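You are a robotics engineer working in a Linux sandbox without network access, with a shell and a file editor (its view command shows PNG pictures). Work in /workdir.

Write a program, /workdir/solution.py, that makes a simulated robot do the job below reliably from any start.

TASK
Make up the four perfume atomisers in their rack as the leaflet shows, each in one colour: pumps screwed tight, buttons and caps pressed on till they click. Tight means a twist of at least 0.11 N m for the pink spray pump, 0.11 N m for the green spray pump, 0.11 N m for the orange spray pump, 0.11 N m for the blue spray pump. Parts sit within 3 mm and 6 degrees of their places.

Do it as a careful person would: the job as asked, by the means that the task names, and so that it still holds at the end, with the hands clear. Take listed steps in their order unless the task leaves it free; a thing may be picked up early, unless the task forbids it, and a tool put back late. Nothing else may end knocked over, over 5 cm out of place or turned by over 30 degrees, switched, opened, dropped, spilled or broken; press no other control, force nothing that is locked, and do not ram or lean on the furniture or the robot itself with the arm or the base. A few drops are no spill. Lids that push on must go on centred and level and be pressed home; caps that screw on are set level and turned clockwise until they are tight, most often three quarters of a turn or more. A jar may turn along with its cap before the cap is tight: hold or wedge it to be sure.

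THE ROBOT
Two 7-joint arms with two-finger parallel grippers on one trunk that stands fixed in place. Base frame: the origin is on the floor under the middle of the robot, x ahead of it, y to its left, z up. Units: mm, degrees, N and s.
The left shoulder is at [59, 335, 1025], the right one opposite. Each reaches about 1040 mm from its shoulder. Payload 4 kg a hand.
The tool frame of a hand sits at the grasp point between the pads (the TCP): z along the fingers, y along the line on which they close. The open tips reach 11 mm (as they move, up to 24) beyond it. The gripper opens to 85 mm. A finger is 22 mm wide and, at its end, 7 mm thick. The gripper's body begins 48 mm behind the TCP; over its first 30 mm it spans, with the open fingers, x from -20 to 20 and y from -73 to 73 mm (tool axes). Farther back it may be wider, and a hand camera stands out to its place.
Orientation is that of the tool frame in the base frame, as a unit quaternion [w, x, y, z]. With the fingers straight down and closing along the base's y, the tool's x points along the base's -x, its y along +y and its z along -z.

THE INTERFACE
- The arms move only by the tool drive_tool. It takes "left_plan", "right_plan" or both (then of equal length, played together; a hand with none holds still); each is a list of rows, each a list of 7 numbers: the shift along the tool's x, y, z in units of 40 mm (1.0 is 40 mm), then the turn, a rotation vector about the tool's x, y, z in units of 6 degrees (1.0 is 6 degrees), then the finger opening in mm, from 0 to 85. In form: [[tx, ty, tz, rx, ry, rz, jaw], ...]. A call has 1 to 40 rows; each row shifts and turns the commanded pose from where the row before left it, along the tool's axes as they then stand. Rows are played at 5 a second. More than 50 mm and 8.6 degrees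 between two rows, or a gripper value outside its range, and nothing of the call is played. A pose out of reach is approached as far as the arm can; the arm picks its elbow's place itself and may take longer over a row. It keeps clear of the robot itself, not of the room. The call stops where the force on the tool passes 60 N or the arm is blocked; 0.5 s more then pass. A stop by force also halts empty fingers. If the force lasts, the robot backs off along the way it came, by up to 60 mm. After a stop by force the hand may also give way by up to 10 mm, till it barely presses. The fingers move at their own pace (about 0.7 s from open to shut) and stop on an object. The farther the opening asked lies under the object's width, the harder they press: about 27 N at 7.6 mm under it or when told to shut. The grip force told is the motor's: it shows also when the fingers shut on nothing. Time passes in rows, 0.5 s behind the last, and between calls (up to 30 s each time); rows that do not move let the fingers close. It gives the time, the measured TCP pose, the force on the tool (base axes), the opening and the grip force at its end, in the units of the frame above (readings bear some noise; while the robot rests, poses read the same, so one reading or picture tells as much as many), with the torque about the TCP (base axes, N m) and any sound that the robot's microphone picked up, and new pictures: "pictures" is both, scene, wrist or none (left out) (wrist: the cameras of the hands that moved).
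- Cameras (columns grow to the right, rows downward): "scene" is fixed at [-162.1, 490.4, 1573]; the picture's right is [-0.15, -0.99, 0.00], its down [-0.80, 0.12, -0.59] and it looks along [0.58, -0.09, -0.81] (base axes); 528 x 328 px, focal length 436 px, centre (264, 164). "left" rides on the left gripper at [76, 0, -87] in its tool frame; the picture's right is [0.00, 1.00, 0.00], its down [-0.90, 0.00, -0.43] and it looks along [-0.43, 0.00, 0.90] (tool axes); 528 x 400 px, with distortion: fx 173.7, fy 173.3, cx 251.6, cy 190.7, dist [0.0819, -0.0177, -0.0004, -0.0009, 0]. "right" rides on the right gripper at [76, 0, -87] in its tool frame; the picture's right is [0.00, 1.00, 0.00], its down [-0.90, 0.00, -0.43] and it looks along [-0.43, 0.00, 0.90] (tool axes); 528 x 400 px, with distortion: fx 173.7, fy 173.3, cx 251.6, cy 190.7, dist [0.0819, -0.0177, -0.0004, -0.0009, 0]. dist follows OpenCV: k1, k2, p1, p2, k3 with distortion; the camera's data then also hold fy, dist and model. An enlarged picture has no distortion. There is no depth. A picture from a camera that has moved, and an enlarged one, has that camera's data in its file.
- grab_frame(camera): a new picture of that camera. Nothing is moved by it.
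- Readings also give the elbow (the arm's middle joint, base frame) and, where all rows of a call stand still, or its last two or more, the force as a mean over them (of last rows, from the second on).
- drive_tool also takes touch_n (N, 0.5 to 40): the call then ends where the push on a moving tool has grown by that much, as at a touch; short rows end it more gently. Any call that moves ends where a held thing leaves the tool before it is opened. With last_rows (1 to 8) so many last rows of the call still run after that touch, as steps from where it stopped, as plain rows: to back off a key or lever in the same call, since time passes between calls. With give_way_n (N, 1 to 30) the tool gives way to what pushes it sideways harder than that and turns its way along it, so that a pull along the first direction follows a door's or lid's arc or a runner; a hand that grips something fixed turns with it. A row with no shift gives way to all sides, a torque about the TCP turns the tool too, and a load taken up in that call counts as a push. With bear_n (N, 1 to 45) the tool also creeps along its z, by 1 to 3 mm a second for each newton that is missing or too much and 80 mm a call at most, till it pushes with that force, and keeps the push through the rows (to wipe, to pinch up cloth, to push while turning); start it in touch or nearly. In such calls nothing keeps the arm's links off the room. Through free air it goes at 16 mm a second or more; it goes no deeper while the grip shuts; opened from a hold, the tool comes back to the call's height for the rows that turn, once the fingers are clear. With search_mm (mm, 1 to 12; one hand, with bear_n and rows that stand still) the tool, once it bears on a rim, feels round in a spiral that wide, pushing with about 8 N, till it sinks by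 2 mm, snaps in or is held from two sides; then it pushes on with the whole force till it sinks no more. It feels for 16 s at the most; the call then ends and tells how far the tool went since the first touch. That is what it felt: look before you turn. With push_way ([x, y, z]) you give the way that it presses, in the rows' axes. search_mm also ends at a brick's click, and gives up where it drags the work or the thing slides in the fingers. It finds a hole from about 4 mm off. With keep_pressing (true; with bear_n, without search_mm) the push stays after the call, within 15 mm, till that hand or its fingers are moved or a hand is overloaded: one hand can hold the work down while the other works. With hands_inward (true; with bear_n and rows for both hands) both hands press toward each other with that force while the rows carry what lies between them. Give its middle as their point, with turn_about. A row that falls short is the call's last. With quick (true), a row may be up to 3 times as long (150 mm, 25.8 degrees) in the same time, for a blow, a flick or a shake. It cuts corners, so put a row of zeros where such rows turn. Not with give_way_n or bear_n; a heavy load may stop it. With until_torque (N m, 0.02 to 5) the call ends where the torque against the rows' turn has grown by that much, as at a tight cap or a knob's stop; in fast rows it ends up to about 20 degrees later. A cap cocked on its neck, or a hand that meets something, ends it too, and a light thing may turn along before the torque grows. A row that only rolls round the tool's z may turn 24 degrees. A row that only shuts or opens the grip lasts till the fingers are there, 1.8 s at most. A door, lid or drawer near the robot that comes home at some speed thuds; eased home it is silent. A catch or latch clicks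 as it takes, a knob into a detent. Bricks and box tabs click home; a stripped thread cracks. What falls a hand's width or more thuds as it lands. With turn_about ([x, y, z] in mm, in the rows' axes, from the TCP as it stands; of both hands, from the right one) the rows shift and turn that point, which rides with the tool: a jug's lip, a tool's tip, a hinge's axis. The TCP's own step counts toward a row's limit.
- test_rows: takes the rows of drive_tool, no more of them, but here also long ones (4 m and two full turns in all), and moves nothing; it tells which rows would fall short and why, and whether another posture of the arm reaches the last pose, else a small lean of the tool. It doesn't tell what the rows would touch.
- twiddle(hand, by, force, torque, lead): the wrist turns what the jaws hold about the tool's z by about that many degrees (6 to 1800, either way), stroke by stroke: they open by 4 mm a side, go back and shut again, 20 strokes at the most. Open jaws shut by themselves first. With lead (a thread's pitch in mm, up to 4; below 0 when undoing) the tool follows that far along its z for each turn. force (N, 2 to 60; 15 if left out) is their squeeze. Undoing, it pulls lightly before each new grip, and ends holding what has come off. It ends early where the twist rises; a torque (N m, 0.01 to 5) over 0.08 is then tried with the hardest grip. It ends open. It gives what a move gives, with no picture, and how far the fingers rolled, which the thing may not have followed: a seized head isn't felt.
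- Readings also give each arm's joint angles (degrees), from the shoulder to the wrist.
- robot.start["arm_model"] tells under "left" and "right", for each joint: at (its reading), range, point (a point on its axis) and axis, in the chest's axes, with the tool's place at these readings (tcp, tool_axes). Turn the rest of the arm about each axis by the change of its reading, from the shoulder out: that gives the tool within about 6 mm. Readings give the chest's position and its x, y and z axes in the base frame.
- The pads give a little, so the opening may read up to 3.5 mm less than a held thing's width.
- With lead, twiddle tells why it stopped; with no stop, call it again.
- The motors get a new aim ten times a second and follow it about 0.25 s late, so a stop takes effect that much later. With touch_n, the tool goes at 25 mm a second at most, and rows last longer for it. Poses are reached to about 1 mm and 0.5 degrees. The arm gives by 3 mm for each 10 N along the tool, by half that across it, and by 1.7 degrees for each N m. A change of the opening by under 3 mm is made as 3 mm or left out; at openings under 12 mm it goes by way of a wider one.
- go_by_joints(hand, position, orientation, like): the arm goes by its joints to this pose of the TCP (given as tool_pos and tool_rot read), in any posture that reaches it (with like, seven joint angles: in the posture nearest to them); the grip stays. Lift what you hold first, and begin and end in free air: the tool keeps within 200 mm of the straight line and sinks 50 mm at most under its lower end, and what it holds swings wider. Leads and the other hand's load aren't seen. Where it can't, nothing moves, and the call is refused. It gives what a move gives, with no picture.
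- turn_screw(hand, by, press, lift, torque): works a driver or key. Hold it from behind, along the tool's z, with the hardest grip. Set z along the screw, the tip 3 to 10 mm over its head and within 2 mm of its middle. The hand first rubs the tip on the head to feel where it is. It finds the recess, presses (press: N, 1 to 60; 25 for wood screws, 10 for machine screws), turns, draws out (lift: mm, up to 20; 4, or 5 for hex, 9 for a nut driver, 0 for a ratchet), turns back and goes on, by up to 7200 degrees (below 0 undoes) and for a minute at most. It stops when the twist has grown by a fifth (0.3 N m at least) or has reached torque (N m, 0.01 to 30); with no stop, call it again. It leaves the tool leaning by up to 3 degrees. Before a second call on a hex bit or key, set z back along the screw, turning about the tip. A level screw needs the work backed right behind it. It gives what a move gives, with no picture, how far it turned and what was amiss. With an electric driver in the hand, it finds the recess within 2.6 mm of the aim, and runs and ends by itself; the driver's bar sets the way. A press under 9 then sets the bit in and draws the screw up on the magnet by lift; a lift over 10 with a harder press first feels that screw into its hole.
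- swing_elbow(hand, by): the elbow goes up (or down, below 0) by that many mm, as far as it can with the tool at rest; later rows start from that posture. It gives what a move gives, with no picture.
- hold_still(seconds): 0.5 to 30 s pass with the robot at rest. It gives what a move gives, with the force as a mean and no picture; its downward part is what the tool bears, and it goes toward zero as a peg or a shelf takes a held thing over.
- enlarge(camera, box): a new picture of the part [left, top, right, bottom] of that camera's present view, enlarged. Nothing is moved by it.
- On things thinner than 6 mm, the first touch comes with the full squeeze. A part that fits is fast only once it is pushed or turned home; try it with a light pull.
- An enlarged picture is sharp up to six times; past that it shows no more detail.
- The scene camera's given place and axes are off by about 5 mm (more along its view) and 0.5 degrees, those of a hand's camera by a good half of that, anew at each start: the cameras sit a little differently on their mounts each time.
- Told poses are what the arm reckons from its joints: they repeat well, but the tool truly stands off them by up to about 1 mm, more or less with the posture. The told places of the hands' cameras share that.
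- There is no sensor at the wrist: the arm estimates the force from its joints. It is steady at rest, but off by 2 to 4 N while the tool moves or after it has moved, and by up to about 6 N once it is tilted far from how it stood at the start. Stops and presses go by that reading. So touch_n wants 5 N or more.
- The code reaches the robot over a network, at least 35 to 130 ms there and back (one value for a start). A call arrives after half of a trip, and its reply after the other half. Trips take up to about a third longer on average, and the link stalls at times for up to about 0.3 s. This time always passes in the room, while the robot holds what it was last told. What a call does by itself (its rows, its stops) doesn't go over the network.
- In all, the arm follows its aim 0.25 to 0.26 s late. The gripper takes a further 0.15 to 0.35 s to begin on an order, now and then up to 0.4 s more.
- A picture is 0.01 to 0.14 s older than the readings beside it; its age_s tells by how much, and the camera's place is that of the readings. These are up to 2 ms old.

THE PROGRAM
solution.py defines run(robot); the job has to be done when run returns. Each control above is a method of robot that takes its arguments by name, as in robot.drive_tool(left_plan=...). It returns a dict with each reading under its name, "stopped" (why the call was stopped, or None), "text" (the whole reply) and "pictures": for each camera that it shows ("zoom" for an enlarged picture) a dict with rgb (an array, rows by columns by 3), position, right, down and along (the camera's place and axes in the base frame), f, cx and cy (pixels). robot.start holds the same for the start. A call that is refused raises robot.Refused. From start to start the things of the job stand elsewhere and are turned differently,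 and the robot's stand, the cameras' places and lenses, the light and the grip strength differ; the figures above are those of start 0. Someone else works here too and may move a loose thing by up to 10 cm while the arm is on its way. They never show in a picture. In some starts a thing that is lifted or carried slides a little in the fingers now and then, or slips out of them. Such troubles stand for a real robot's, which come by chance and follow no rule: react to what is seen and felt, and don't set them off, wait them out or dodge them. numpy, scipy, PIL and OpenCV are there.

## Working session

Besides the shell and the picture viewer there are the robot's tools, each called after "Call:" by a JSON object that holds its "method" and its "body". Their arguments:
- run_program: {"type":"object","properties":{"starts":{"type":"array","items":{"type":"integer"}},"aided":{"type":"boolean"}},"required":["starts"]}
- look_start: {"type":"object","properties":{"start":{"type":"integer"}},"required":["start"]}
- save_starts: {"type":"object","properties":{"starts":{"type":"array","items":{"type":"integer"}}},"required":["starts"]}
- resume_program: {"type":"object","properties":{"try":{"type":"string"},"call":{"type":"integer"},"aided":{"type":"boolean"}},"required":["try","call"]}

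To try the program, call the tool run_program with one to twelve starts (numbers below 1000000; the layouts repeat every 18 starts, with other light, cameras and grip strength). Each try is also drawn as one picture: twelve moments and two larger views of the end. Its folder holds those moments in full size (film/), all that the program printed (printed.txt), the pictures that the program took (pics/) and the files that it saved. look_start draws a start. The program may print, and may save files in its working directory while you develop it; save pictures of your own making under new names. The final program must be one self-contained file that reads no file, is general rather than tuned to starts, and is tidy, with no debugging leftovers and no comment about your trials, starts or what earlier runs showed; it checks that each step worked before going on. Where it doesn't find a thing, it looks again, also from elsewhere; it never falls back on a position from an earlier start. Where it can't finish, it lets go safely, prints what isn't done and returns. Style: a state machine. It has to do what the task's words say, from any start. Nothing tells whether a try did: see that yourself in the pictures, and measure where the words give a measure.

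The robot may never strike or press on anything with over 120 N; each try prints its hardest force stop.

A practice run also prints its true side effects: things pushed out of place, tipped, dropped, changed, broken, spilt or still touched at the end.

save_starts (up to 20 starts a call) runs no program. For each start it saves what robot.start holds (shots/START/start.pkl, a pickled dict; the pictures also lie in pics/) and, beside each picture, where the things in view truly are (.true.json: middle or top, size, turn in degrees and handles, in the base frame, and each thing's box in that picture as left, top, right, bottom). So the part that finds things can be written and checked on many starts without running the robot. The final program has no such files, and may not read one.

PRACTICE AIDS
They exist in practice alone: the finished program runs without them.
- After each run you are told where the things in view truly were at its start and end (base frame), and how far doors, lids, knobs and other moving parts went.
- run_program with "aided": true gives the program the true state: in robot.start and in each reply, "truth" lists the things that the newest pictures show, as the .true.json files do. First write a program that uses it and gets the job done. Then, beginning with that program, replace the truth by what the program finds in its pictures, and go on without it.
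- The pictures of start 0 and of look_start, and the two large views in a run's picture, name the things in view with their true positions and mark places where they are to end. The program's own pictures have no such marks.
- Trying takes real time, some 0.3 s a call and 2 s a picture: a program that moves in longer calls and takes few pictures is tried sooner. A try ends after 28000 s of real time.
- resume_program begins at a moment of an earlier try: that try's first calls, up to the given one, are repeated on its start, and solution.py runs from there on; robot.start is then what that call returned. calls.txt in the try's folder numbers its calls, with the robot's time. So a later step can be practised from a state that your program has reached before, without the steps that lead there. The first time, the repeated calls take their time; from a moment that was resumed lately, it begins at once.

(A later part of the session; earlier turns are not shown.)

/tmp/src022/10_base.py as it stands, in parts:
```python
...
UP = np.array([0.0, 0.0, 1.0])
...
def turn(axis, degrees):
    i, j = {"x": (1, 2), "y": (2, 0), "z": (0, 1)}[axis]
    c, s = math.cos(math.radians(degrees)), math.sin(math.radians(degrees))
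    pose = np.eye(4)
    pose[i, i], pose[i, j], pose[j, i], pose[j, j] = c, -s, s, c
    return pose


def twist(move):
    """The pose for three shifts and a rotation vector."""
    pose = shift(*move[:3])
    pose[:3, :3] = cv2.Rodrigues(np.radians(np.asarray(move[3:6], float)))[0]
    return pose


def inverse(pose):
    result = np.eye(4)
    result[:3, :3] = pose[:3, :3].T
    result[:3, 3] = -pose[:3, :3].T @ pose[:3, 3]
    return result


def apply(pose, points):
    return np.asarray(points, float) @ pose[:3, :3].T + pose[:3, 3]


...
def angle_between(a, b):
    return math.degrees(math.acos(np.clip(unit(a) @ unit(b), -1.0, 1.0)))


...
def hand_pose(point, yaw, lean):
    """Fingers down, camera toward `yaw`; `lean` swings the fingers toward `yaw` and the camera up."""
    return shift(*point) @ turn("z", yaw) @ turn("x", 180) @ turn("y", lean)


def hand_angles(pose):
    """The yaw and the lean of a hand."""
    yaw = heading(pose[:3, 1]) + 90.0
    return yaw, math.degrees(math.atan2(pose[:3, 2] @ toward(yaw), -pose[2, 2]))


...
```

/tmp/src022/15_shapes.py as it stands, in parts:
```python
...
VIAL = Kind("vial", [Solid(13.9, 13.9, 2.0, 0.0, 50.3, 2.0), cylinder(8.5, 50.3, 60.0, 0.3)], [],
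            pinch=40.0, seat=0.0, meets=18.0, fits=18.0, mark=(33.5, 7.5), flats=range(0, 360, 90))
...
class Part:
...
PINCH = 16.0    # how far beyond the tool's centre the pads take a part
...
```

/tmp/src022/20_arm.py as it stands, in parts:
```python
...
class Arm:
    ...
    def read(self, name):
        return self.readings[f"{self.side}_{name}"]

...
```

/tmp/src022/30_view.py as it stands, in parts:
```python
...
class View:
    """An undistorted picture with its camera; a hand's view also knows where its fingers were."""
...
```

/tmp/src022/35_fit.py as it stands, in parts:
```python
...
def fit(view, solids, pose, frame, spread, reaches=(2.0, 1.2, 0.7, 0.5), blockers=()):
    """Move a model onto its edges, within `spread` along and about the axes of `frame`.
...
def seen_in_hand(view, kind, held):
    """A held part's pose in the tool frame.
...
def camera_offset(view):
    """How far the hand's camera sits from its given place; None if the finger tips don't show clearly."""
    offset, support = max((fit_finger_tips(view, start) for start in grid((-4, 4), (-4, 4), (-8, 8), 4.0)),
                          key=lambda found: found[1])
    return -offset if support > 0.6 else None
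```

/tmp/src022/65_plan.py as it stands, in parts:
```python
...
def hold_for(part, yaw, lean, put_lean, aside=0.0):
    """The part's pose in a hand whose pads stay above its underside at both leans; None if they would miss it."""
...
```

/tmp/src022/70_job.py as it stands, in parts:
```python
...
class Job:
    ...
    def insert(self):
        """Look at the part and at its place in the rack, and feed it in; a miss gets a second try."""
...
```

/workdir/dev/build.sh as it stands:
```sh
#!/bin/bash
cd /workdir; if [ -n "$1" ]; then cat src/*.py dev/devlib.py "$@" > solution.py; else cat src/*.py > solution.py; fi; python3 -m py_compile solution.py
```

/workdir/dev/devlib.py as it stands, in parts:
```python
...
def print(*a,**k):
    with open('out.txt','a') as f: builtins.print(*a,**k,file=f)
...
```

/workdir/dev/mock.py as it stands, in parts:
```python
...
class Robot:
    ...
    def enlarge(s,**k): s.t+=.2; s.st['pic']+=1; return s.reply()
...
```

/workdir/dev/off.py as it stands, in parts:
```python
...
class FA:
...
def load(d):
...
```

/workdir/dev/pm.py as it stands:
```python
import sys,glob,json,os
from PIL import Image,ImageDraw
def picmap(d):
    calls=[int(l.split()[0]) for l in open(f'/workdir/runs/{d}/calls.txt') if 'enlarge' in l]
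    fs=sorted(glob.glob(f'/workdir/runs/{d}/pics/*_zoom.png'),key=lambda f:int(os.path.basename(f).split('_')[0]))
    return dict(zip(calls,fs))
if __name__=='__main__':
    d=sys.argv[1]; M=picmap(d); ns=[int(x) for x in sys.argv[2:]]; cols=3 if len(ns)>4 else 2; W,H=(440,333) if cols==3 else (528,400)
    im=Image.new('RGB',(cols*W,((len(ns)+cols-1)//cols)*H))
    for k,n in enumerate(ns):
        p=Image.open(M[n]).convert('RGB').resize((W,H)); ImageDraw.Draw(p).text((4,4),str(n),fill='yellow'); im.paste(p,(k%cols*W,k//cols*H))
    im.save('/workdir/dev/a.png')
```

View /workdir/dev/a.png

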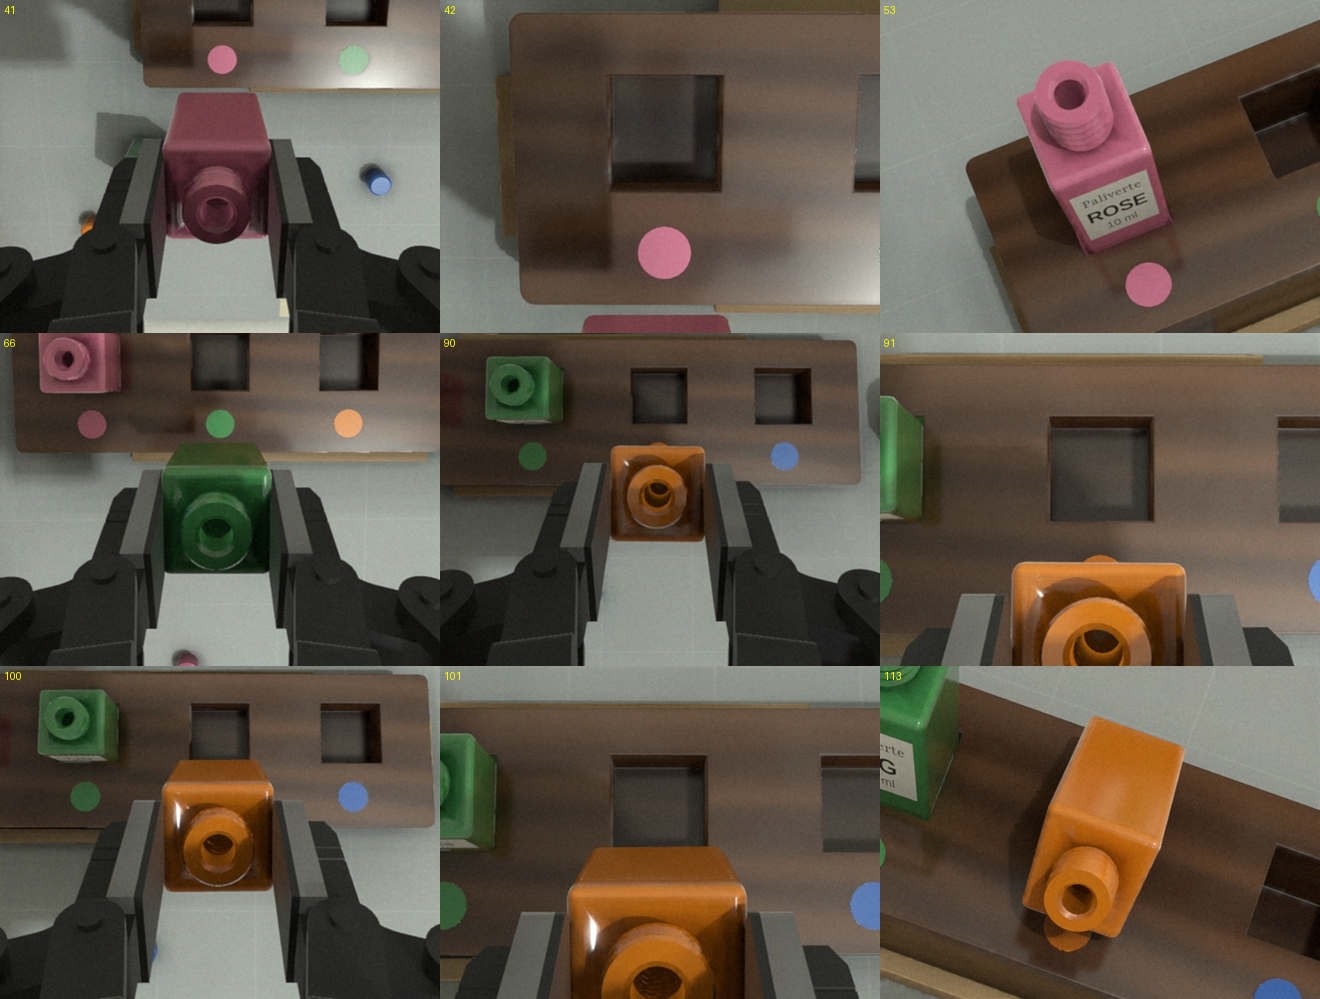

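```bash
cd /workdir && cat dev/full.py && cat dev/devlib.py && cat src/30_view.py && bash dev/build.sh dev/full.py
```

```text
TN={'vial':'perfume vial','pump':'spray pump','button':'spray button','cap':'atomiser cap'}
KNOWN={}; T0=time.time()
_c2=Arm.call
def _c3(self,control,**a):
    r=_c2(self,control,**a)
    for t in r.get('truth') or []: KNOWN[t['name']]=t
    return r
Arm.call=_c3
def tr(colour,kind):
    t=KNOWN.get(f'{colour} {TN[kind.name]}')
    return None if t is None else (t['centre'],t['yaw'],t['tilt'])
def desc(p):
    if p is None: return 'None'
    return f"{p} mid{p.middle} st{p.stance} yaw{heading(p.pose[:3,0]):.0f} top{heading(p.pose[:3,2]):.0f} sc{p.score:.2f} d{p.detail:.1f} faced={p.faced} TRUE {tr(p.colour,p.kind)}"
def wrap_state(name):
    f=getattr(Job,name)
    def g(self):
        if name!='choose':
            tag(f"{name}_{self.step.colour}_{self.step.kind.name}")
            print(f"== {name} {self.step.colour} {self.step.kind.name} t={self.arms[0].readings.get('t')} wall={time.time()-T0:.0f}")
        r=f(self)
        if name in('seek','face','check'): print('   ->',desc(self.part))
        if name=='survey':
            for p in self.bench.loose: print('     ',desc(p))
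        if name=='measure_rack':
            print('   board',self.bench.pose[:3,3],heading(self.bench.pose[:3,0]),self.bench.colours)
        if name=='check':
            dump()
            if DEV.get('until') and DEV['until'](self): raise KeyboardInterrupt
        return r
    setattr(Job,name,g)
for s in State: wrap_state(s.name.lower())
import inspect
def spy(name,fmt,owner=None,only=None):
    f=globals()[name] if owner is None else getattr(owner,name)
    def g(*a,**k):
        t0=time.process_time(); r=f(*a,**k)
        caller=inspect.stack(0)[1].function
        if only is None or only(caller): print(f"    [{name}<{caller}]",fmt(r,*a,**k),f"cpu{time.process_time()-t0:.1f}" if time.process_time()-t0>0.5 else '')
        return r
    if owner is None: globals()[name]=g
    else: setattr(owner,name,g)
def dpose(a,b):
    return f"d{a[:3,3]-b[:3,3]} r{rotation_vector(a@inverse(b))}"
spy('fit',lambda r,v,s,p,*a,**k:f"sup {r[1]:.2f} {dpose(r[0],p)}",only=lambda c:c not in('settle','locate','<genexpr>'))
spy('settle',lambda r,v,p,*a,**k:f"sup {r:.2f} {desc(p)}",only=lambda c:c!='explain')
spy('slide_onto_edges',lambda r,v,s,p,*a,**k:dpose(r,p),only=lambda c:c!='locate')
spy('colour_share',lambda r,*a:f"{r:.2f}",only=lambda c:c!='take_in')
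spy('camera_offset',lambda r,v:f"{r}")
spy('take_in',lambda r,*a:'')
spy('find_mark',lambda r,v,p,t:f"{r} of {t if len(t)<5 else len(t)} str {np.array([label_strength(v,p.pose@turn('z',a)) for a in t]) if p.kind is VIAL else max([nozzle_strength(v,p.colour,p.pose@turn('z',a)) for a in t],default=0)}")
spy('fit_nozzle',lambda r,v,p,a:f'{a:.1f} -> {r}')
spy('locate_stack',lambda r,v,ps,b:f"sup {r[1]:.2f} n{len(ps)} top{ps[-1].pose[2,3]:.1f} {dpose(r[0]@ps[0].pose,ps[0].pose)}")
spy('fault_seen',lambda r,*a:f"{r}",Job)
spy('feed',lambda r,j,*a:f"{r} TRUE {[tr(j.step.colour,k) for k in KINDS[:KINDS.index(j.step.kind)+1]][-2:]}",Job)
spy('seen_in_hand',lambda r,v,k,h:f"change {(r-h)[:3,3]} rot{rotation_vector(r@inverse(h))} mid{apply(v.tool@r,[0,0,k.height/2])}")
spy('plan',lambda t,*a:f"{t.arm.side} pick{np.round(hand_angles(t.pick))} put{np.round(hand_angles(t.put))} final={t.final} open{t.opening} cost{t.cost:.0f} goal{t.goal[:3,3]} held{t.held[:3,3]}",Planner)
spy('wrench',lambda t,*a:f"{t[0].side} {np.round(hand_angles(t[1]))} stroke {t[2]}",Planner)
spy('sight_pocket',lambda r,j,*a:f"d{r[:3,3]}",Job)
spy('check_hold',lambda r,j:f"held{j.transfer.held[:3,3]} TRUE {tr(j.step.colour,j.step.kind)}",Job)
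def run(robot):
    for t in robot.start.get('truth') or []: KNOWN[t['name']]=t
    try: Job(robot).run()
    except KeyboardInterrupt: pass
    except Exception: print(traceback.format_exc()); builtins.print(traceback.format_exc())
    dump()
    builtins.print(''.join(l for l in open('out.txt') if re.match(r'[a-zA-Z]',l)))
import re
_rec=Job.recover
def _guard(self):
    DEV['rec']=DEV.get('rec',0)+1
    if DEV['rec']>12 or self.arms[0].readings.get('t',0)>2300: raise KeyboardInterrupt
    return _rec(self)
Job.recover=_guard

# ======== dev only
import builtins, pickle, time, traceback
np.set_printoptions(precision=2, suppress=True, linewidth=200)
LOG=[]; DEV={'tag':'','truth':None,'n':0}
def print(*a,**k):
    with open('out.txt','a') as f: builtins.print(*a,**k,file=f)
def tag(t): DEV['tag']=t
_call=Arm.call
def _devcall(self,control,**a):
    t0=time.time()
    r=_call(self,control,**a); DEV['n']+=1
    if r.get('truth'): DEV['truth']=r['truth']
    if control=='enlarge':
        p=dict(r['pictures']['zoom']); p.pop('rgb')
        LOG.append(dict(pic=p,n=DEV['n'],tag=DEV['tag'],side=self.side,tool=self.pose,gap=self.gap,err=self.camera_error.copy(),truth=r.get('truth'),joints=self.joints))
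        print(f"  #{DEV['n']} pic{len(LOG)} {DEV['tag']}")
    else:
        e=inverse(self.aim)@self.pose
        opt={k:v for k,v in a.items() if not k.endswith('_plan') and k not in('position','orientation','like','hand')}
        n=len(a.get(self.side+'_plan',[]))
        lines=[l for l in r['text'].splitlines() if not l.startswith(('left_','right_','chest','t:','left joints','right joints'))]
        print(f"  #{DEV['n']} {control[:5]} {self.side[0]} n{n} t={r.get('t')} p",self.pose[:3,3],'e',self.pose[:3,3]-self.aim[:3,3],'F',np.array(self.read('ft_force')),'T',np.array(self.read('ft_torque')),'g',self.gap,self.read('grasp_force'),'q',self.joints.round().astype(int),opt or '',lines or '')
    return r
Arm.call=_devcall
def dump(): pickle.dump(LOG,open('log.pkl','wb'))
def truth_of(robot):
    return {t['name']:t for t in robot.start.get('truth',[])}
def true_board(T):
    po=np.array(T['orange spray pump']['centre']); a=T['orange spray pump']['yaw']
    c=apply(shift(*po)@turn('z',a),[-178,-20,0]); l=turn('z',-a)[:3,:3]@c
    l[0]=round(l[0]/50)*50; l[1]=686+round((l[1]-686)/50)*50; l[2]=758
    return turn('z',a)@shift(*l)
# ---------------------------------------------------------------- pictures

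# For each colour: its hue, the hue's tolerance, and the least saturation on plain ground and on wood.
COLOURS = {"pink": (338.0, 22.0, 0.14, 0.25), "green": (128.0, 42.0, 0.11, 0.15),
           "orange": (27.0, 14.0, 0.3, 0.62), "blue": (218.0, 26.0, 0.18, 0.2)}


def ramp(values, low, high):
    return np.clip((values - low) / (high - low), 0.0, 1.0)


class View:
    """An undistorted picture with its camera; a hand's view also knows where its fingers were."""

    def __init__(self, picture, arm=None):
        self.rgb = np.asarray(picture["rgb"], np.float32)
        self.f = picture["f"]
        self.centre = np.array([picture["cx"], picture["cy"]]) - 0.5
        self.camera = shift(*picture["position"])
        axes = np.array([picture["right"], picture["down"], picture["along"]], float).T
        self.camera[:3, :3] = Rotation.from_matrix(axes).as_matrix()
        self.tool, self.gap = (arm.pose, arm.gap) if arm else (None, None)
        if arm:
            self.camera[:3, 3] += self.tool[:3, :3] @ arm.camera_error

    @property
    def eye(self):
        return self.camera[:3, 3]

    def project(self, points):
        local = (np.asarray(points, float) - self.eye) @ self.camera[:3, :3]
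        return self.centre + self.f * local[..., :2] / np.maximum(local[..., 2:], 1.0)

    def on_level(self, pixels, z):
        """Where the lines of sight through these pixels meet the height z."""
        flat = (np.asarray(pixels, float) - self.centre) / self.f
        rays = np.concatenate([flat, np.ones_like(flat[..., :1])], axis=-1) @ self.camera[:3, :3].T
        return self.eye + rays * ((z - self.eye[2]) / np.minimum(rays[..., 2:], -1e-3))

    def scale(self, point):
        """Pixels for each millimetre at a point."""
        return self.f / max((point - self.eye) @ self.camera[:3, 2], 1.0)

    def sees(self, pixels, border=2.0):
        rows, columns = self.rgb.shape[:2]
        return np.all((pixels >= border) & (pixels <= np.array([columns, rows]) - 1 - border), axis=-1)

    def sample(self, image, pixels):
        """Bilinear samples of an image at pixels given as an n x m x 2 array."""
        pixels = np.asarray(pixels, np.float32)
        return cv2.remap(image, pixels[..., 0], pixels[..., 1], cv2.INTER_LINEAR, borderMode=cv2.BORDER_REPLICATE)

    def at(self, image, points):
        """An image's values where these points appear."""
        return self.sample(image, self.project(points)[None])[0]

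    def paint(self, clouds, grow=0):
        """A mask of what the convex hulls of these point clouds cover, grown by some pixels."""
        mask = np.zeros(self.rgb.shape[:2], np.uint8)
        for cloud in clouds:
            corners = cv2.convexHull(np.clip(self.project(cloud), -1e4, 1e4).astype(np.float32))
            cv2.fillConvexPoly(mask, np.round(corners * 16).astype(np.int32), 1, shift=4)
        return grown(mask, grow)

    @cached_property
    def fingers(self):
        return self.paint([] if self.tool is None else [apply(self.tool, cloud) for cloud in finger_clouds(self.gap)])

    @cached_property
    def tones(self):
        """Hue, saturation and brightness, after the colour cast is taken out."""
        smooth = cv2.GaussianBlur(self.rgb, (0, 0), 0.7)
        top = smooth.max(axis=2)
        grey = (top > 60) & (top < 245) & (top - smooth.min(axis=2) < 0.25 * top)
        if grey.mean() > 0.1:
            cast = np.median(smooth[grey] / smooth[grey].mean(axis=1, keepdims=True), axis=0)
            smooth = smooth / cast.astype(np.float32)
        hue, saturation, brightness = cv2.split(cv2.cvtColor(smooth, cv2.COLOR_RGB2HSV))
        return hue, saturation * brightness / (brightness + 8.0), brightness

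    def tint(self, colour, wood=0):
        """From 0 to 1, how surely each pixel has a colour; `wood` marks where the ground is wooden."""
        hue, saturation, _ = self.tones
        middle, tolerance, on_plain, on_wood = COLOURS[colour]
        least = np.where(wood, on_wood, on_plain)
        near = ramp(np.abs(wrap(hue - middle)), 1.2 * tolerance, 0.8 * tolerance)
        return (near * ramp(saturation, least - 0.05, least + 0.05)).astype(np.float32)

    @cached_property
    def glare(self):
        return ramp(self.rgb.max(axis=2), 235.0, 250.0)

    @cached_property
    def contrast(self):
        """Brightness and two colour differences, on a scale on which shade counts for little."""
        level = np.log(cv2.GaussianBlur(self.rgb, (0, 0), 0.7) + 20.0)
        return level @ np.array([[0.2, 0.7, 0.4], [0.2, -0.7, 0.4], [0.2, 0.0, -0.8]], np.float32)

    def outline(self, cloud, count):
        """Points on the outline of a convex cloud, and their outward normals in the picture."""
        pixels = self.project(cloud)
        order = cv2.convexHull(pixels.astype(np.float32), returnPoints=False)[:, 0]
        order = np.append(order, order[0])
        sides = np.diff(pixels[order], axis=0)
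        run = np.concatenate([[0], np.cumsum(np.linalg.norm(sides, axis=1))])
        places = (np.arange(count) + 0.5) / count * run[-1]
        points = np.column_stack([np.interp(places, run, cloud[order, k]) for k in range(3)])
        normals = unit(sides[np.minimum(np.searchsorted(run, places) - 1, len(sides) - 1)]) @ [[0, -1], [1, 0]]
        return points, normals

    def slopes(self, pixels, normals, offsets, image):
        """The slope of an image along each normal, at offsets that lie half a pixel apart."""
        lines = pixels[:, None] + offsets[:, None] * normals[:, None]
        across = (normals @ [[0, -1], [1, 0]])[:, None]
        profile = sum(self.sample(image, lines + side * across) for side in (-1.5, 0.0, 1.5)) / 3
        return gaussian_filter1d(profile, 2.0, axis=1, order=1)

    def edges(self, pixels, normals, reach, image=None):
        """Along each normal, the offset of the strongest edge within `reach` pixels, and its strength.

        With an image of its own, only edges at which that image falls outward count.
        """
        offsets = np.arange(-reach - 3.0, reach + 3.01, 0.5)
        slope = self.slopes(pixels, normals, offsets, self.contrast if image is None else image)
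        strength = np.linalg.norm(slope, axis=2) if image is None else np.maximum(-slope, 0.0)
        best = (strength * np.exp(-0.5 * (offsets / (reach + 1.0)) ** 2))[:, 5:-5].argmax(axis=1) + 5
        before, peak, after = (strength[np.arange(len(best)), best + k] for k in (-1, 0, 1))
        fine = np.clip(0.5 * (before - after) / np.minimum(before - 2 * peak + after, -1e-9), -1, 1)
        return offsets[best] + 0.5 * fine, peak


def grown(mask, pixels):
    return cv2.dilate(mask, cv2.getStructuringElement(cv2.MORPH_ELLIPSE, (2 * round(pixels) + 1,) * 2))


def shrunk(mask, pixels):
    return 1 - grown(1 - mask, pixels)
```

```bash
cd /workdir && cat > dev/vials.py <<'EOF'
DEV['until']=lambda j: not any(s.kind is VIAL for s in j.steps) or j.step.kind is not VIAL
EOF
bash dev/build.sh dev/full.py dev/vials.py
```

```text
(no output)
```

Call:
{"method": "run_program", "body": {"starts": [110,108,107,109], "aided": true}}

```text
start 110: the program ran to its end; ended at 260 s after 140 calls; force stops 0; side effects: none; picture: runs/023_start110/film.png
truly, at the start (base frame, mm): pink perfume vial middle [681.0, 224.0, 788.0], turned 176.0 degrees; green perfume vial middle [627.0, 84.0, 788.0], turned -96.0 degrees; orange perfume vial middle [576.0, 209.0, 788.0], turned 141.0 degrees; blue perfume vial middle [758.0, 164.0, 788.0], turned 170.0 degrees; pink spray pump middle [706.0, -283.0, 798.0], turned -90.0 degrees; pink spray button middle [550.0, 2.0, 763.0], turned -145.0 degrees; pink atomiser cap middle [548.0, -210.0, 771.0], turned 46.0 degrees; green spray pump middle [706.0, -393.0, 798.0], turned -90.0 degrees; green spray button middle [747.0, 218.0, 763.0], turned -179.0 degrees; green atomiser cap middle [609.0,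 -300.0, 771.0], turned -47.0 degrees; orange spray pump middle [706.0, -228.0, 798.0], turned -90.0 degrees; orange spray button middle [586.0, 122.0, 763.0], turned -112.0 degrees; orange atomiser cap middle [538.0, -306.0, 771.0], turned -17.0 degrees; blue spray pump middle [706.0, -338.0, 798.0], turned -90.0 degrees; blue spray button middle [617.0, -44.0, 763.0], turned -106.0 degrees; blue atomiser cap middle [798.0, -293.0, 771.0], turned 168.0 degrees
truly, at the end (base frame, mm): pink perfume vial middle [723.0, 45.0, 798.0], turned -90.0 degrees; green perfume vial middle [723.0, -19.0, 798.0], turned -90.0 degrees; orange perfume vial middle [723.0, -83.0, 798.0], turned -90.0 degrees; blue perfume vial middle [723.0, -147.0, 798.0], turned -90.0 degrees; pink spray pump middle [706.0, -283.0, 798.0], turned -90.0 degrees; pink spray button middle [550.0, 2.0, 763.0], turned -145.0 degrees; pink atomiser cap middle [548.0, -210.0, 771.0], turned 46.0 degrees; green spray pump middle [706.0, -393.0, 798.0], turned -90.0 degrees; green spray button middle [747.0, 218.0, 763.0], turned -179.0 degrees; green atomiser cap middle [609.0, -300.0, 771.0], turned -47.0 degrees; orange spray pump middle [706.0, -228.0, 798.0], turned -90.0 degrees; orange spray button middle [586.0, 122.0, 763.0], turned -112.0 degrees; orange atomiser cap middle [538.0, -306.0, 771.0], turned -17.0 degrees; blue spray pump middle [706.0, -338.0, 798.0], turned -90.0 degrees; blue spray button middle [617.0, -44.0, 763.0], turned -106.0 degrees; blue atomiser cap middle [798.0, -293.0, 771.0], turned 168.0 degrees
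blue vial, PICK: the left arm was stopped: stopped in row 3 (left hand): the held thing left the tool; the commanded pose is now the measured one

start 108: the program ran to its end; ended at 210 s after 119 calls; force stops 0; side effects: none; picture: runs/023_start108/film.png
truly, at the start (base frame, mm): pink perfume vial middle [362.0, 533.0, 788.0], turned 48.0 degrees; green perfume vial middle [151.0, 631.0, 788.0], turned 53.0 degrees; orange perfume vial middle [499.0, 302.0, 788.0], turned -168.0 degrees; blue perfume vial middle [396.0, 701.0, 788.0], turned 51.0 degrees; pink spray pump middle [664.0, 334.0, 798.0], turned -45.0 degrees; pink spray button middle [190.0, 601.0, 763.0], turned 147.0 degrees; pink atomiser cap middle [670.0, 408.0, 771.0], turned 91.0 degrees; green spray pump middle [742.0, 257.0, 798.0], turned -45.0 degrees; green spray button middle [476.0, 453.0, 763.0], turned -22.0 degrees; green atomiser cap middle [418.0, 402.0, 771.0], turned -92.0 degrees; orange spray pump middle [625.0, 373.0, 798.0], turned -45.0 degrees; orange spray button middle [336.0, 793.0, 763.0], turned 70.0 degrees; orange atomiser cap middle [489.0, 371.0, 771.0], turned -130.0 degrees; blue spray pump middle [703.0, 295.0, 798.0], turned -45.0 degrees; blue spray button middle [337.0, 678.0, 763.0], turned 0.0 degrees; blue atomiser cap middle [843.0, 255.0, 753.0], turned -23.0 degrees
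truly, at the end (base frame, mm): pink perfume vial middle [444.0, 580.0, 798.0], turned -46.0 degrees; green perfume vial middle [489.0, 535.0, 798.0], turned -45.0 degrees; orange perfume vial middle [533.0, 489.0, 798.0], turned -45.0 degrees; blue perfume vial middle [579.0, 444.0, 798.0], turned -45.0 degrees; pink spray pump middle [664.0, 334.0, 798.0], turned -45.0 degrees; pink spray button middle [190.0, 601.0, 763.0], turned 147.0 degrees; pink atomiser cap middle [670.0, 408.0, 771.0], turned 91.0 degrees; green spray pump middle [742.0, 257.0, 798.0], turned -45.0 degrees; green spray button middle [476.0, 453.0, 763.0], turned -22.0 degrees; green atomiser cap middle [418.0, 402.0, 771.0], turned -92.0 degrees; orange spray pump middle [625.0, 373.0, 798.0], turned -45.0 degrees; orange spray button middle [336.0, 793.0, 763.0], turned 70.0 degrees; orange atomiser cap middle [489.0, 371.0, 771.0], turned -130.0 degrees; blue spray pump middle [703.0, 295.0, 798.0], turned -45.0 degrees; blue spray button middle [337.0, 678.0, 763.0], turned 0.0 degrees; blue atomiser cap middle [843.0, 255.0, 753.0], turned -23.0 degrees

start 107: the program ran to its end; ended at 270 s after 148 calls; force stops 0; side effects: none; picture: runs/023_start107/film.png
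truly, at the start (base frame, mm): pink perfume vial middle [565.0, -292.0, 788.0], turned -62.0 degrees; green perfume vial middle [750.0, -285.0, 788.0], turned 15.0 degrees; orange perfume vial middle [485.0, -297.0, 788.0], turned -177.0 degrees; blue perfume vial middle [775.0, -35.0, 754.0], turned -41.0 degrees; pink spray pump middle [405.0, -593.0, 798.0], turned -135.0 degrees; pink spray button middle [719.0, -217.0, 763.0], turned 26.0 degrees; pink atomiser cap middle [383.0, -517.0, 771.0], turned -158.0 degrees; green spray pump middle [328.0, -671.0, 798.0], turned -135.0 degrees; green spray button middle [627.0, -507.0, 763.0], turned -7.0 degrees; green atomiser cap middle [527.0, -347.0, 771.0], turned 20.0 degrees; orange spray pump middle [444.0, -554.0, 798.0], turned -135.0 degrees; orange spray button middle [832.0, -244.0, 763.0], turned 33.0 degrees; orange atomiser cap middle [243.0, -577.0, 771.0], turned -160.0 degrees; blue spray pump middle [367.0, -632.0, 798.0], turned -135.0 degrees; blue spray button middle [662.0, -191.0, 763.0], turned 168.0 degrees; blue atomiser cap middle [388.0, -675.0, 771.0], turned -65.0 degrees
truly, at the end (base frame, mm): pink perfume vial middle [651.0, -373.0, 798.0], turned -135.0 degrees; green perfume vial middle [606.0, -418.0, 798.0], turned -135.0 degrees; orange perfume vial middle [561.0, -464.0, 798.0], turned -135.0 degrees; blue perfume vial middle [515.0, -509.0, 798.0], turned -135.0 degrees; pink spray pump middle [405.0, -593.0, 798.0], turned -135.0 degrees; pink spray button middle [719.0, -217.0, 763.0], turned 26.0 degrees; pink atomiser cap middle [383.0, -517.0, 771.0], turned -158.0 degrees; green spray pump middle [328.0, -671.0, 798.0], turned -135.0 degrees; green spray button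 middle [627.0, -507.0, 763.0], turned -7.0 degrees; green atomiser cap middle [527.0, -347.0, 771.0], turned 20.0 degrees; orange spray pump middle [444.0, -554.0, 798.0], turned -135.0 degrees; orange spray button middle [832.0, -244.0, 763.0], turned 33.0 degrees; orange atomiser cap middle [243.0, -577.0, 771.0], turned -160.0 degrees; blue spray pump middle [367.0, -632.0, 798.0], turned -135.0 degrees; blue spray button middle [662.0, -191.0, 763.0], turned 168.0 degrees; blue atomiser cap middle [388.0, -675.0, 771.0], turned -65.0 degrees

start 109: the program ran to its end; ended at 271 s after 138 calls; force stops 0; side effects: none; picture: runs/023_start109/film.png
truly, at the start (base frame, mm): pink perfume vial middle [565.0, 176.0, 788.0], turned 121.0 degrees; green perfume vial middle [636.0, 12.0, 788.0], turned 62.0 degrees; orange perfume vial middle [551.0, -60.0, 788.0], turned 47.0 degrees; blue perfume vial middle [670.0, 191.0, 788.0], turned 89.0 degrees; pink spray pump middle [706.0, -333.0, 798.0], turned -90.0 degrees; pink atomiser cap middle [560.0, -214.0, 771.0], turned -130.0 degrees; green spray pump middle [706.0, -443.0, 798.0], turned -90.0 degrees; green spray button middle [623.0, 236.0, 763.0], turned 175.0 degrees; green atomiser cap middle [755.0, -305.0, 771.0], turned 46.0 degrees; orange spray pump middle [706.0, -278.0, 798.0], turned -90.0 degrees; orange spray button middle [558.0, 240.0, 763.0], turned 33.0 degrees; orange atomiser cap middle [658.0, -414.0, 771.0], turned -179.0 degrees; blue spray pump middle [706.0, -388.0, 798.0], turned -90.0 degrees; blue spray button middle [551.0, -111.0, 763.0], turned -72.0 degrees; blue atomiser cap middle [606.0, -348.0, 771.0], turned 21.0 degrees; atomiser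 work board middle [686.0, -100.0, 771.0], turned -90.0 degrees
truly, at the end (base frame, mm): pink perfume vial middle [725.0, -4.0, 798.0], turned -90.0 degrees; green perfume vial middle [724.0, -68.0, 798.0], turned -90.0 degrees; orange perfume vial middle [725.0, -132.0, 798.0], turned -90.0 degrees; blue perfume vial middle [725.0, -197.0, 798.0], turned -90.0 degrees; pink spray pump middle [706.0, -333.0, 798.0], turned -90.0 degrees; pink atomiser cap middle [560.0, -214.0, 771.0], turned -130.0 degrees; green spray pump middle [706.0, -443.0, 798.0], turned -90.0 degrees; green atomiser cap middle [755.0, -305.0, 771.0], turned 46.0 degrees; orange spray pump middle [706.0, -278.0, 798.0], turned -90.0 degrees; orange spray button middle [558.0, 240.0, 763.0], turned 33.0 degrees; orange atomiser cap middle [658.0, -414.0, 771.0], turned -179.0 degrees; blue spray pump middle [706.0, -388.0, 798.0], turned -90.0 degrees; blue spray button middle [551.0, -111.0, 763.0], turned -72.0 degrees; blue atomiser cap middle [606.0, -348.0, 771.0], turned 21.0 degrees; atomiser work board middle [686.0, -100.0, 771.0], turned -90.0 degrees; atomiser rack middle [716.0, -100.0, 772.0], turned -90.0 degrees
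```

```bash
cd /workdir && for s in 110 108 107 109; do echo "--- $s"; grep -a "camera_offset\|seen_in_hand\|check_hold<\|\[plan\|feed<\|search_mm\|board \[\|left the tool" runs/023_start$s/out.txt | sed 's/ q \[[^]]*\]//' | cut -c1-210; done | head -90
```

```text
--- 110
    [camera_offset<calibrate] [-5.71 -2.03  5.4 ] 
    [camera_offset<calibrate] [-0.2  -0.17 -0.04] 
    [camera_offset<calibrate] [ 1.66  1.63 -2.71] 
    [camera_offset<calibrate] [ 0.05 -0.46 -0.11] 
   board [685.95 -49.14 758.06] -90.03049479694945 ['pink', 'green', 'orange', 'blue']
    [plan<pick] left pick[266.  10.] put[-0. 10.] final=True open44 cost5 goal[724.    46.84 768.06] held[-6.95  0.   55.39] 
    [seen_in_hand<check_hold] change [0.49 0.03 0.09] rot[ 0.   -0.   -0.01] mid[679.1   46.17 882.87] 
    [check_hold<insert] held[-6.83  0.03 54.58] TRUE ([679.0, 47.0, 883.0], -90.0, 0) 
    [feed<insert] True TRUE [([723.0, 45.0, 798.0], -90.0, 0)] 
    [plan<pick] left pick[-6. 20.] put[-0. 20.] final=True open44 cost4 goal[723.97 -17.16 768.06] held[-13.68  -0.    53.59] 
    [seen_in_hand<check_hold] change [0.27 0.05 0.1 ] rot[-0.   -0.    0.01] mid[678.97 -17.55 882.55] 
    [check_hold<insert] held[-13.53   0.05  53.11] TRUE ([679.0, -16.0, 882.0], -90.0, 0) 
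    [feed<insert] True TRUE [([723.0, -18.0, 798.0], -90.0, 0)] 
    [plan<pick] left pick[231.  30.] put[-0. 30.] final=True open44 cost12 goal[723.93 -81.16 768.06] held[-20.     0.    50.64] 
    [seen_in_hand<check_hold] change [-0.03  0.26 -0.02] rot[-0.01  0.    0.01] mid[679.63 -81.76 882.75] 
    [check_hold<insert] held[-20.36   0.26  50.41] TRUE ([680.0, -81.0, 882.0], -90.0, 1) 
    [feed<insert] True TRUE [([723.0, -82.0, 798.0], -90.0, 0)] 
    [plan<pick] left pick[-10.  10.] put[30. 10.] final=False open44 cost14 goal[ 577.73 -114.08  758.06] held[-6.95 -0.   55.39] 
  #111 drive l n3 t=205.1 p [754.8 163.2 834.2] e [-0.2 -0.1  0.4] F [-0.4  0.4  0.6] T [-0.16  0.12 -0.04] g 16.8 22.4  ['stopped in row 3 (left hand): the held thing left the tool; the commanded pose is now t
blue vial, PICK: the left arm was stopped: stopped in row 3 (left hand): the held thing left the tool; the commanded pose is now the measured one
    [plan<pick] right pick[-8. 40.] put[90. 40.] final=True open44 cost48 goal[ 723.9  -145.16  768.06] held[-25.71  -0.    46.64] 
    [seen_in_hand<check_hold] change [-1.56 -0.49 -1.31] rot[ 0.02  0.   -0.02] mid[ 723.11 -191.7   882.77] 
    [check_hold<insert] held[-26.93  -0.49  45.46] TRUE ([724.0, -191.0, 880.0], -90.0, 1) 
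  #136 drive r n8 t=253.8 p [ 722.5 -157.6  823.3] e [  0.5  -3.5 -17.4] F [ 1.4 -2.2  0.6] T [0.   0.1  0.14] g 28.1 22.5 {'bear_n': 7.0, 'push_way': [-0.6468645212952304, 0.0008407987588209265, 0.762604474250
    [feed<insert] True TRUE [([723.0, -148.0, 798.0], -90.0, 1)] 
--- 108
    [camera_offset<calibrate] [-2.05  1.45  5.11] 
    [camera_offset<calibrate] [-0.23 -0.37  0.03] 
   board [484.94 484.94 757.94] -45.09468348287485 ['pink', 'green', 'orange', 'blue']
    [plan<pick] left pick[48. 10.] put[-45.  10.] final=True open44 cost4 goal[444.09 579.76 767.94] held[-6.95  0.   55.39] 
    [seen_in_hand<check_hold] change [-0.59 -0.07 -0.11] rot[-0.   -0.    0.02] mid[411.11 612.29 882.84] 
    [check_hold<insert] held[-7.36 -0.07 55.32] TRUE ([412.0, 612.0, 883.0], -45.0, 0) 
    [feed<insert] True TRUE [([445.0, 579.0, 798.0], -46.0, 0)] 
    [plan<pick] left pick[142.  10.] put[45. 10.] final=True open44 cost5 goal[489.27 534.43 767.94] held[-6.95 -0.   55.39] 
    [seen_in_hand<check_hold] change [-0.07 -0.23 -0.01] rot[ 0.    0.   -0.02] mid[456.78 502.34 883.35] 
    [check_hold<insert] held[-7.07 -0.23 55.27] TRUE ([457.0, 502.0, 883.0], -45.0, 0) 
    [feed<insert] True TRUE [([490.0, 535.0, 798.0], -45.0, 0)] 
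    [plan<pick] left pick[-78.  10.] put[45. 10.] final=True open44 cost5 goal[534.45 489.1  767.94] held[-6.95 -0.   55.39] 
    [seen_in_hand<check_hold] change [0. 0. 0.] rot[0. 0. 0.] mid[502.36 457.39 883.05] 
    [check_hold<insert] held[-6.95 -0.   55.5 ] TRUE ([502.0, 457.0, 880.0], -45.0, 0) 
  #91 drive l n8 t=166.8 p [530.2 487.6 827. ] e [-3.   0.2  0.1] F [-0.4  0.7 -0.1] T [-0.01 -0.34  0.08] g 27.9 27.9 {'bear_n': 7.0, 'push_way': [-0.17500882463818984, 0.0006759722851363142, 0.984566632768056
    [feed<insert] True TRUE [([533.0, 489.0, 798.0], -45.0, 1)] 
    [plan<pick] left pick[51. 10.] put[-45.  10.] final=True open44 cost3 goal[579.63 443.77 767.94] held[-6.95 -0.   55.39] 
    [seen_in_hand<check_hold] change [-0.82  0.13 -0.14] rot[-0.01  0.    0.06] mid[547.36 476.17 882.14] 
    [check_hold<insert] held[-7.9   0.13 55.33] TRUE ([548.0, 476.0, 882.0], -45.0, 0) 
    [feed<insert] True TRUE [([579.0, 444.0, 798.0], -45.0, 0)] 
--- 107
    [camera_offset<calibrate] [ 5.06  1.33 -0.86] 
    [camera_offset<calibrate] [ 0.25 -0.04 -0.38] 
    [camera_offset<calibrate] [ 0.99 -0.78 -0.35] 
    [camera_offset<calibrate] [-0.05 -0.04 -0.15] 
   board [ 556.44 -414.62  758.28] -134.93187808853014 ['pink', 'green', 'orange', 'blue']
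    [plan<pick] right pick[29. 10.] put[-45.  10.] final=True open44 cost3 goal[ 651.14 -373.49  768.28] held[-6.95 -0.   55.39] 
    [seen_in_hand<check_hold] change [-0.81 -0.13 -0.14] rot[-0.   -0.    0.01] mid[ 618.22 -340.93  883.29] 
    [check_hold<insert] held[-7.22 -0.13 55.1 ] TRUE ([618.0, -341.0, 883.0], -135.0, 0) 
    [feed<insert] True TRUE [([651.0, -373.0, 798.0], -135.0, 0)] 
    [plan<pick] right pick[14. 10.] put[225.  10.] final=True open44 cost5 goal[ 605.94 -418.8   768.28] held[-6.95  0.   55.39] 
    [seen_in_hand<check_hold] change [-1.68  1.06 -0.3 ] rot[ 0.  0. -0.] mid[ 638.05 -385.3   883.49] 
    [check_hold<insert] held[-8.91  1.06 55.11] TRUE ([638.0, -386.0, 883.0], -135.0, 0) 
    [feed<insert] True TRUE [([606.0, -418.0, 798.0], -135.0, 0)] 
    [plan<pick] right pick[ 4. 10.] put[45. 10.] final=True open44 cost3 goal[ 560.74 -464.11  768.28] held[-6.95  0.   55.39] 
    [seen_in_hand<check_hold] change [0. 0. 0.] rot[0. 0. 0.] mid[ 528.33 -496.05  883.37] 
    [check_hold<insert] held[-6.46  0.   55.34] TRUE ([528.0, -496.0, 880.0], -135.0, 0) 
  #92 drive r n8 t=165.7 p [ 559.1 -466.   826.6] e [ -0.7  -0.3 -17.1] F [-0.2 -0.1 -1. ] T [ 0.01 -0.15 -0.05] g 27.9 31.0 {'bear_n': 7.0, 'push_way': [-0.17250988439017065, -0.00024022821680596412, 0.9850077
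    [feed<insert] True TRUE [([561.0, -464.0, 798.0], -135.0, 0)] 
    [plan<pick] right pick[50. 20.] put[55. 20.] final=False open44 cost110 goal[ 479.58 -655.07  772.17] held[-37.59  -0.     2.32] 
    [seen_in_hand<check_hold] change [-0.31  0.64 -0.12] rot[-0.04  0.    0.11] mid[ 497.29 -630.4   789.45] 
    [check_hold<set_down] held[-38.1    0.64   2.44] TRUE ([496.0, -631.0, 790.0], -35.0, 90) 
    [plan<pick] right pick[236.  50.] put[235. -40.] final=False open44 cost7 goal[ 496.59 -630.36  758.28] held[25.71  0.   46.64] 
    [seen_in_hand<check_hold] change [0. 0. 0.] rot[0. 0. 0.] mid[ 496.63 -630.48  805.76] 
    [check_hold<set_down] held[26.2   0.   46.51] TRUE ([497.0, -630.0, 806.0], -35.0, 0) 
    [plan<pick] right pick[-34.  10.] put[225.  10.] final=True open44 cost5 goal[ 515.54 -509.42  768.28] held[-6.95  0.   55.39] 
    [seen_in_hand<check_hold] change [-0.92  1.12 -0.16] rot[-0.01 -0.    0.08] mid[ 547.27 -476.44  882.77] 
    [check_hold<insert] held[-8.    1.12 54.77] TRUE ([548.0, -477.0, 882.0], -135.0, 0) 
    [feed<insert] True TRUE [([515.0, -509.0, 798.0], -135.0, 0)] 
--- 109
    [camera_offset<calibrate] [-6.02  2.03  2.69] 
    [camera_offset<calibrate] [-0.15  0.21  0.26] 
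    [camera_offset<calibrate] [ 1.76 -0.97  5.36] 
    [camera_offset<calibrate] [ 0.07 -0.19 -0.46] 
   board [ 685.97 -100.71  756.78] -90.02158371574622 ['pink', 'green', 'orange', 'blue']
    [plan<pick] left pick[211.  20.] put[-0. 20.] final=True open44 cost12 goal[724.    -4.72 766.78] held[-13.68   0.    53.59] 
    [seen_in_hand<check_hold] change [-1.31  0.24 -0.48] rot[ 0. -0. -0.] mid[676.99  -5.14 881.69] 
    [check_hold<insert] held[-14.7    0.24  52.88] TRUE ([678.0, -5.0, 883.0], -90.0, 0) 
    [feed<insert] True TRUE [([725.0, -4.0, 798.0], -90.0, 0)] 
    [plan<pick] left pick[62. 30.] put[270.  30.] final=True open44 cost22 goal[723.98 -68.72 766.78] held[-20.    -0.    50.64] 
    [seen_in_hand<check_hold] change [ 1.09 -0.39  0.63] rot[ 0.05  0.   -0.08] mid[724.06 -24.7  881.47] 
    [check_hold<insert] held[-18.56  -0.39  51.42] TRUE ([724.0, -24.0, 882.0], -90.0, 0) 
    [feed<insert] True TRUE [([724.0, -68.0, 798.0], -90.0, 0)] 
```

```bash
cd /workdir && cat > solution.py <<'EOF'
import numpy as np
def run(robot):
    r=robot.enlarge(camera='left',box=[0,0,528,400])
    for k in ('left_tool_pos','left_tool_rot','left_finger_gap','left_grasp_force','left_ft_force'): print(k,r[k])
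    print(robot.start['text'][:1500])
    for t in r['truth']:
        if t['name']=='orange perfume vial': print(t)
EOF
```

```text
(no output)
```

Call:
{"method": "resume_program", "body": {"try": "022_start110", "call": 89, "aided": true}}

```text
start 110: the program crashed; ended at 179 s after 1 calls; force stops 0; side effects: at orange vial is still touched; picture: runs/024_start110/film.png
truly, at the start (base frame, mm): pink perfume vial middle [681.0, 224.0, 788.0], turned 176.0 degrees; green perfume vial middle [627.0, 84.0, 788.0], turned -96.0 degrees; orange perfume vial middle [576.0, 209.0, 788.0], turned 141.0 degrees; blue perfume vial middle [758.0, 164.0, 788.0], turned 170.0 degrees; pink spray pump middle [706.0, -283.0, 798.0], turned -90.0 degrees; pink spray button middle [550.0, 2.0, 763.0], turned -145.0 degrees; pink atomiser cap middle [548.0, -210.0, 771.0], turned 46.0 degrees; green spray pump middle [706.0, -393.0, 798.0], turned -90.0 degrees; green spray button middle [747.0, 218.0, 763.0], turned -179.0 degrees; green atomiser cap middle [609.0, -300.0, 771.0], turned -47.0 degrees; orange spray pump middle [706.0, -228.0, 798.0], turned -90.0 degrees; orange spray button middle [586.0, 122.0, 763.0], turned -112.0 degrees; orange atomiser cap middle [538.0, -306.0, 771.0], turned -17.0 degrees; blue spray pump middle [706.0, -338.0, 798.0], turned -90.0 degrees; blue spray button middle [617.0, -44.0, 763.0], turned -106.0 degrees; blue atomiser cap middle [798.0, -293.0, 771.0], turned 168.0 degrees
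truly, at the end (base frame, mm): pink perfume vial middle [723.0, 46.0, 798.0], turned -90.0 degrees; green perfume vial middle [723.0, -18.0, 798.0], turned -89.0 degrees; orange perfume vial middle [682.0, -81.0, 866.0], turned -90.0 degrees; blue perfume vial middle [758.0, 164.0, 788.0], turned 169.0 degrees; pink spray pump middle [706.0, -283.0, 798.0], turned -90.0 degrees; pink spray button middle [550.0, 2.0, 763.0], turned -145.0 degrees; pink atomiser cap middle [548.0, -210.0, 771.0], turned 46.0 degrees; green spray pump middle [706.0, -393.0, 798.0], turned -90.0 degrees; green spray button middle [747.0, 218.0, 763.0], turned -179.0 degrees; green atomiser cap middle [609.0, -300.0, 771.0], turned -47.0 degrees; orange spray pump middle [706.0, -228.0, 798.0], turned -90.0 degrees; orange spray button middle [586.0, 122.0, 763.0], turned -112.0 degrees; orange atomiser cap middle [538.0, -306.0, 771.0], turned -17.0 degrees; blue spray pump middle [706.0, -338.0, 798.0], turned -90.0 degrees; blue spray button middle [617.0, -44.0, 763.0], turned -106.0 degrees; blue atomiser cap middle [798.0, -293.0, 771.0], turned 168.0 degrees
Traceback (most recent call last):
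  File "solution.py", line 4, in run
    for k in ('left_tool_pos','left_tool_rot','left_finger_gap','left_grasp_force','left_ft_force'): print(k,r[k])
                                                                                                             ~^^^
KeyError: 'left_tool_pos'
```

```bash
cd /workdir && sed -n 20,60p dev/off.py; cat > dev/un.py <<'EOF'
exec(open('/workdir/dev/off.py').read())
sys.path.insert(0,'/workdir/dev')
from pm import picmap
def _rel():
    q=load('023_start110')[5]; return inverse(q['tool'])@View(dict(q['pic'],rgb=np.zeros((2,2,3)))).camera
REL=_rel()
def uview(d,call,gap,err=(0,0,0)):
    f=picmap(d)[call]; p=json.load(open(f[:-4]+'.json')); p['rgb']=np.array(Image.open(f).convert('RGB'))
    tool=View(p).camera@inverse(REL)
    return View(p,FA(tool,gap,err))
EOF
cat > dev/t9.py <<'EOF'
exec(open('/workdir/dev/un.py').read())
d='022_start110'
print(REL[:3,3])
for c in (7,9,12,14): v=uview(d,c,85); print(c,v.tool[:3,3],camera_offset(v))
err=camera_offset(uview(d,7,85))
for c in (41,66,90,100):
    v=uview(d,c,28,err); yaw,lean=hand_angles(v.tool); lean=round(lean/10)*10
    held=hold_for(Part('pink',VIAL,turn('z',-90)),0,lean,lean)
    frame = hand_pose(apply(v.tool, [0, 0, PINCH]), yaw, 0.0)
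    def moved(drop, tilt, spread):
        start = frame @ twist([0, 0, drop, 0, tilt, 0]) @ inverse(frame) @ v.tool @ held
        return fit(v, VIAL.shown, start, frame, spread, (3.0, 2.0, 1.2, 0.7, 0.5))
    p,s=moved(0,0,[1.5,.5,0,0,0,.5]); print(c,'lean',lean,'level',apply(p,[0,0,30]),'%.2f'%s)
    R=[(moved(dr,t,[1.5,.5,3,0,6,.5]),dr,t) for dr,t in itertools.product((0,5,10,15,20),(0,-12,12,-24,24))]
    for (p,s),dr,t in sorted(R,key=lambda r:-r[0][1])[:5]: print('    ',dr,t,apply(p,[0,0,30]),'tilt %.1f'%angle_between(p[:3,2],UP),'%.2f'%s)
    h=seen_in_hand(v,VIAL,held); print('  result',apply(v.tool@h,[0,0,30]),angle_between((v.tool@h)[:3,2],UP))
EOF
python3 dev/t9.py
```

```text
    p=dict(q['pic'])
    if 'rgb' not in p: p['rgb']=np.array(Image.open(q['file']).convert('RGB'))
    return View(p,FA(q['tool'],q['gap'],q['err'] if err is None else err))
def truth(L): return {t['name']:t for q in L[::-1] for t in (q['truth'] or [])}
def true_board(T):
    po=np.array(T['orange spray pump']['centre']); a=T['orange spray pump']['yaw']
    c=apply(shift(*po)@turn('z',a),[-178,-20,0]); l=turn('z',-a)[:3,:3]@c
    l[0]=round(l[0]/50)*50; l[1]=686+round((l[1]-686)/50)*50; l[2]=758
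    return turn('z',a)@shift(*l)
def draw(v,pts=(),sc=1,text='',crop=None):
    im=cv2.resize(v.rgb.astype(np.uint8),None,fx=sc,fy=sc,interpolation=cv2.INTER_CUBIC)
    for P,c in pts:
        for p in P: cv2.circle(im,tuple(np.round(((p+.5)*sc-.5)*16).astype(int).tolist()),12,c,-1,cv2.LINE_AA,4)
    if crop is not None:
        c,h=crop; im=cv2.getRectSubPix(im,(2*h,2*h),tuple((np.array(c)*sc).tolist()))
    cv2.putText(im,text,(2,12),0,.4,(255,255,0),1); return im
def mont(ims,cols,f='/workdir/dev/a.png'):
    w=max(i.shape[1] for i in ims);h=max(i.shape[0] for i in ims)
    M=Image.new('RGB',(w*cols,h*((len(ims)+cols-1)//cols)))
    for k,i in enumerate(ims): M.paste(Image.fromarray(i),(w*(k%cols),h*(k//cols)))
    M.save(f)
[ 76.07  -0.87 -86.49]
7 [ 632.99 -291.35  883.54] [-5.33 -0.04  5.17]
9 [ 632.89 -230.93  883.64] [-5.33 -0.02  5.14]
12 [631.74 189.85 882.39] [ 1.46  1.62 -2.4 ]
14 [631.69 130.29 883.01] [ 1.54  1.6  -2.35]
41 lean 10 level [679.55  46.23 882.43] 0.40
     0 0 [679.19  46.31 881.13] tilt 4.1 0.45
     5 0 [677.92  46.8  877.29] tilt 3.7 0.44
     10 0 [678.19  46.87 875.32] tilt 5.5 0.40
     5 -12 [680.09  46.23 881.19] tilt 6.1 0.40
     10 12 [683.38  47.02 874.45] tilt 17.4 0.40
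  result [680.24  46.22 882.43] 0.03333929529208041
66 lean 20 level [679.16 -17.41 883.22] 0.37
     5 0 [675.35 -16.16 873.37] tilt 0.2 0.72
     15 12 [678.88 -16.15 870.87] tilt 11.0 0.55
     0 0 [675.8  -16.29 874.81] tilt 0.7 0.54
     10 24 [683.94 -16.27 873.07] tilt 23.0 0.47
     10 12 [679.25 -16.18 872.88] tilt 10.7 0.47
  result [675.35 -16.16 873.37] 0.20862011884991716
90 lean 30 level [679.77 -82.41 882.89] 0.20
     20 0 [679.66 -81.11 856.26] tilt 0.5 0.58
     20 -12 [678.35 -81.06 855.65] tilt 4.0 0.55
     15 12 [683.56 -81.78 863.38] tilt 10.4 0.55
     20 12 [683.12 -81.46 859.59] tilt 11.8 0.54
     15 0 [683.79 -81.94 865.75] tilt 9.5 0.51
  result [683.56 -81.78 863.38] 10.441303721790574
100 lean 30 level [676.22 -83.27 902.22] 0.31
     20 12 [680.51 -81.37 875.83] tilt 14.0 0.77
     20 0 [680.54 -81.46 876.81] tilt 13.5 0.63
     15 0 [680.62 -81.65 878.96] tilt 13.0 0.56
     5 0 [675.56 -83.23 896.68] tilt 0.4 0.49
     10 0 [675.89 -83.19 894.8 ] tilt 0.7 0.49
  result [676.16 -82.79 902.22] 3.148872163846666
```

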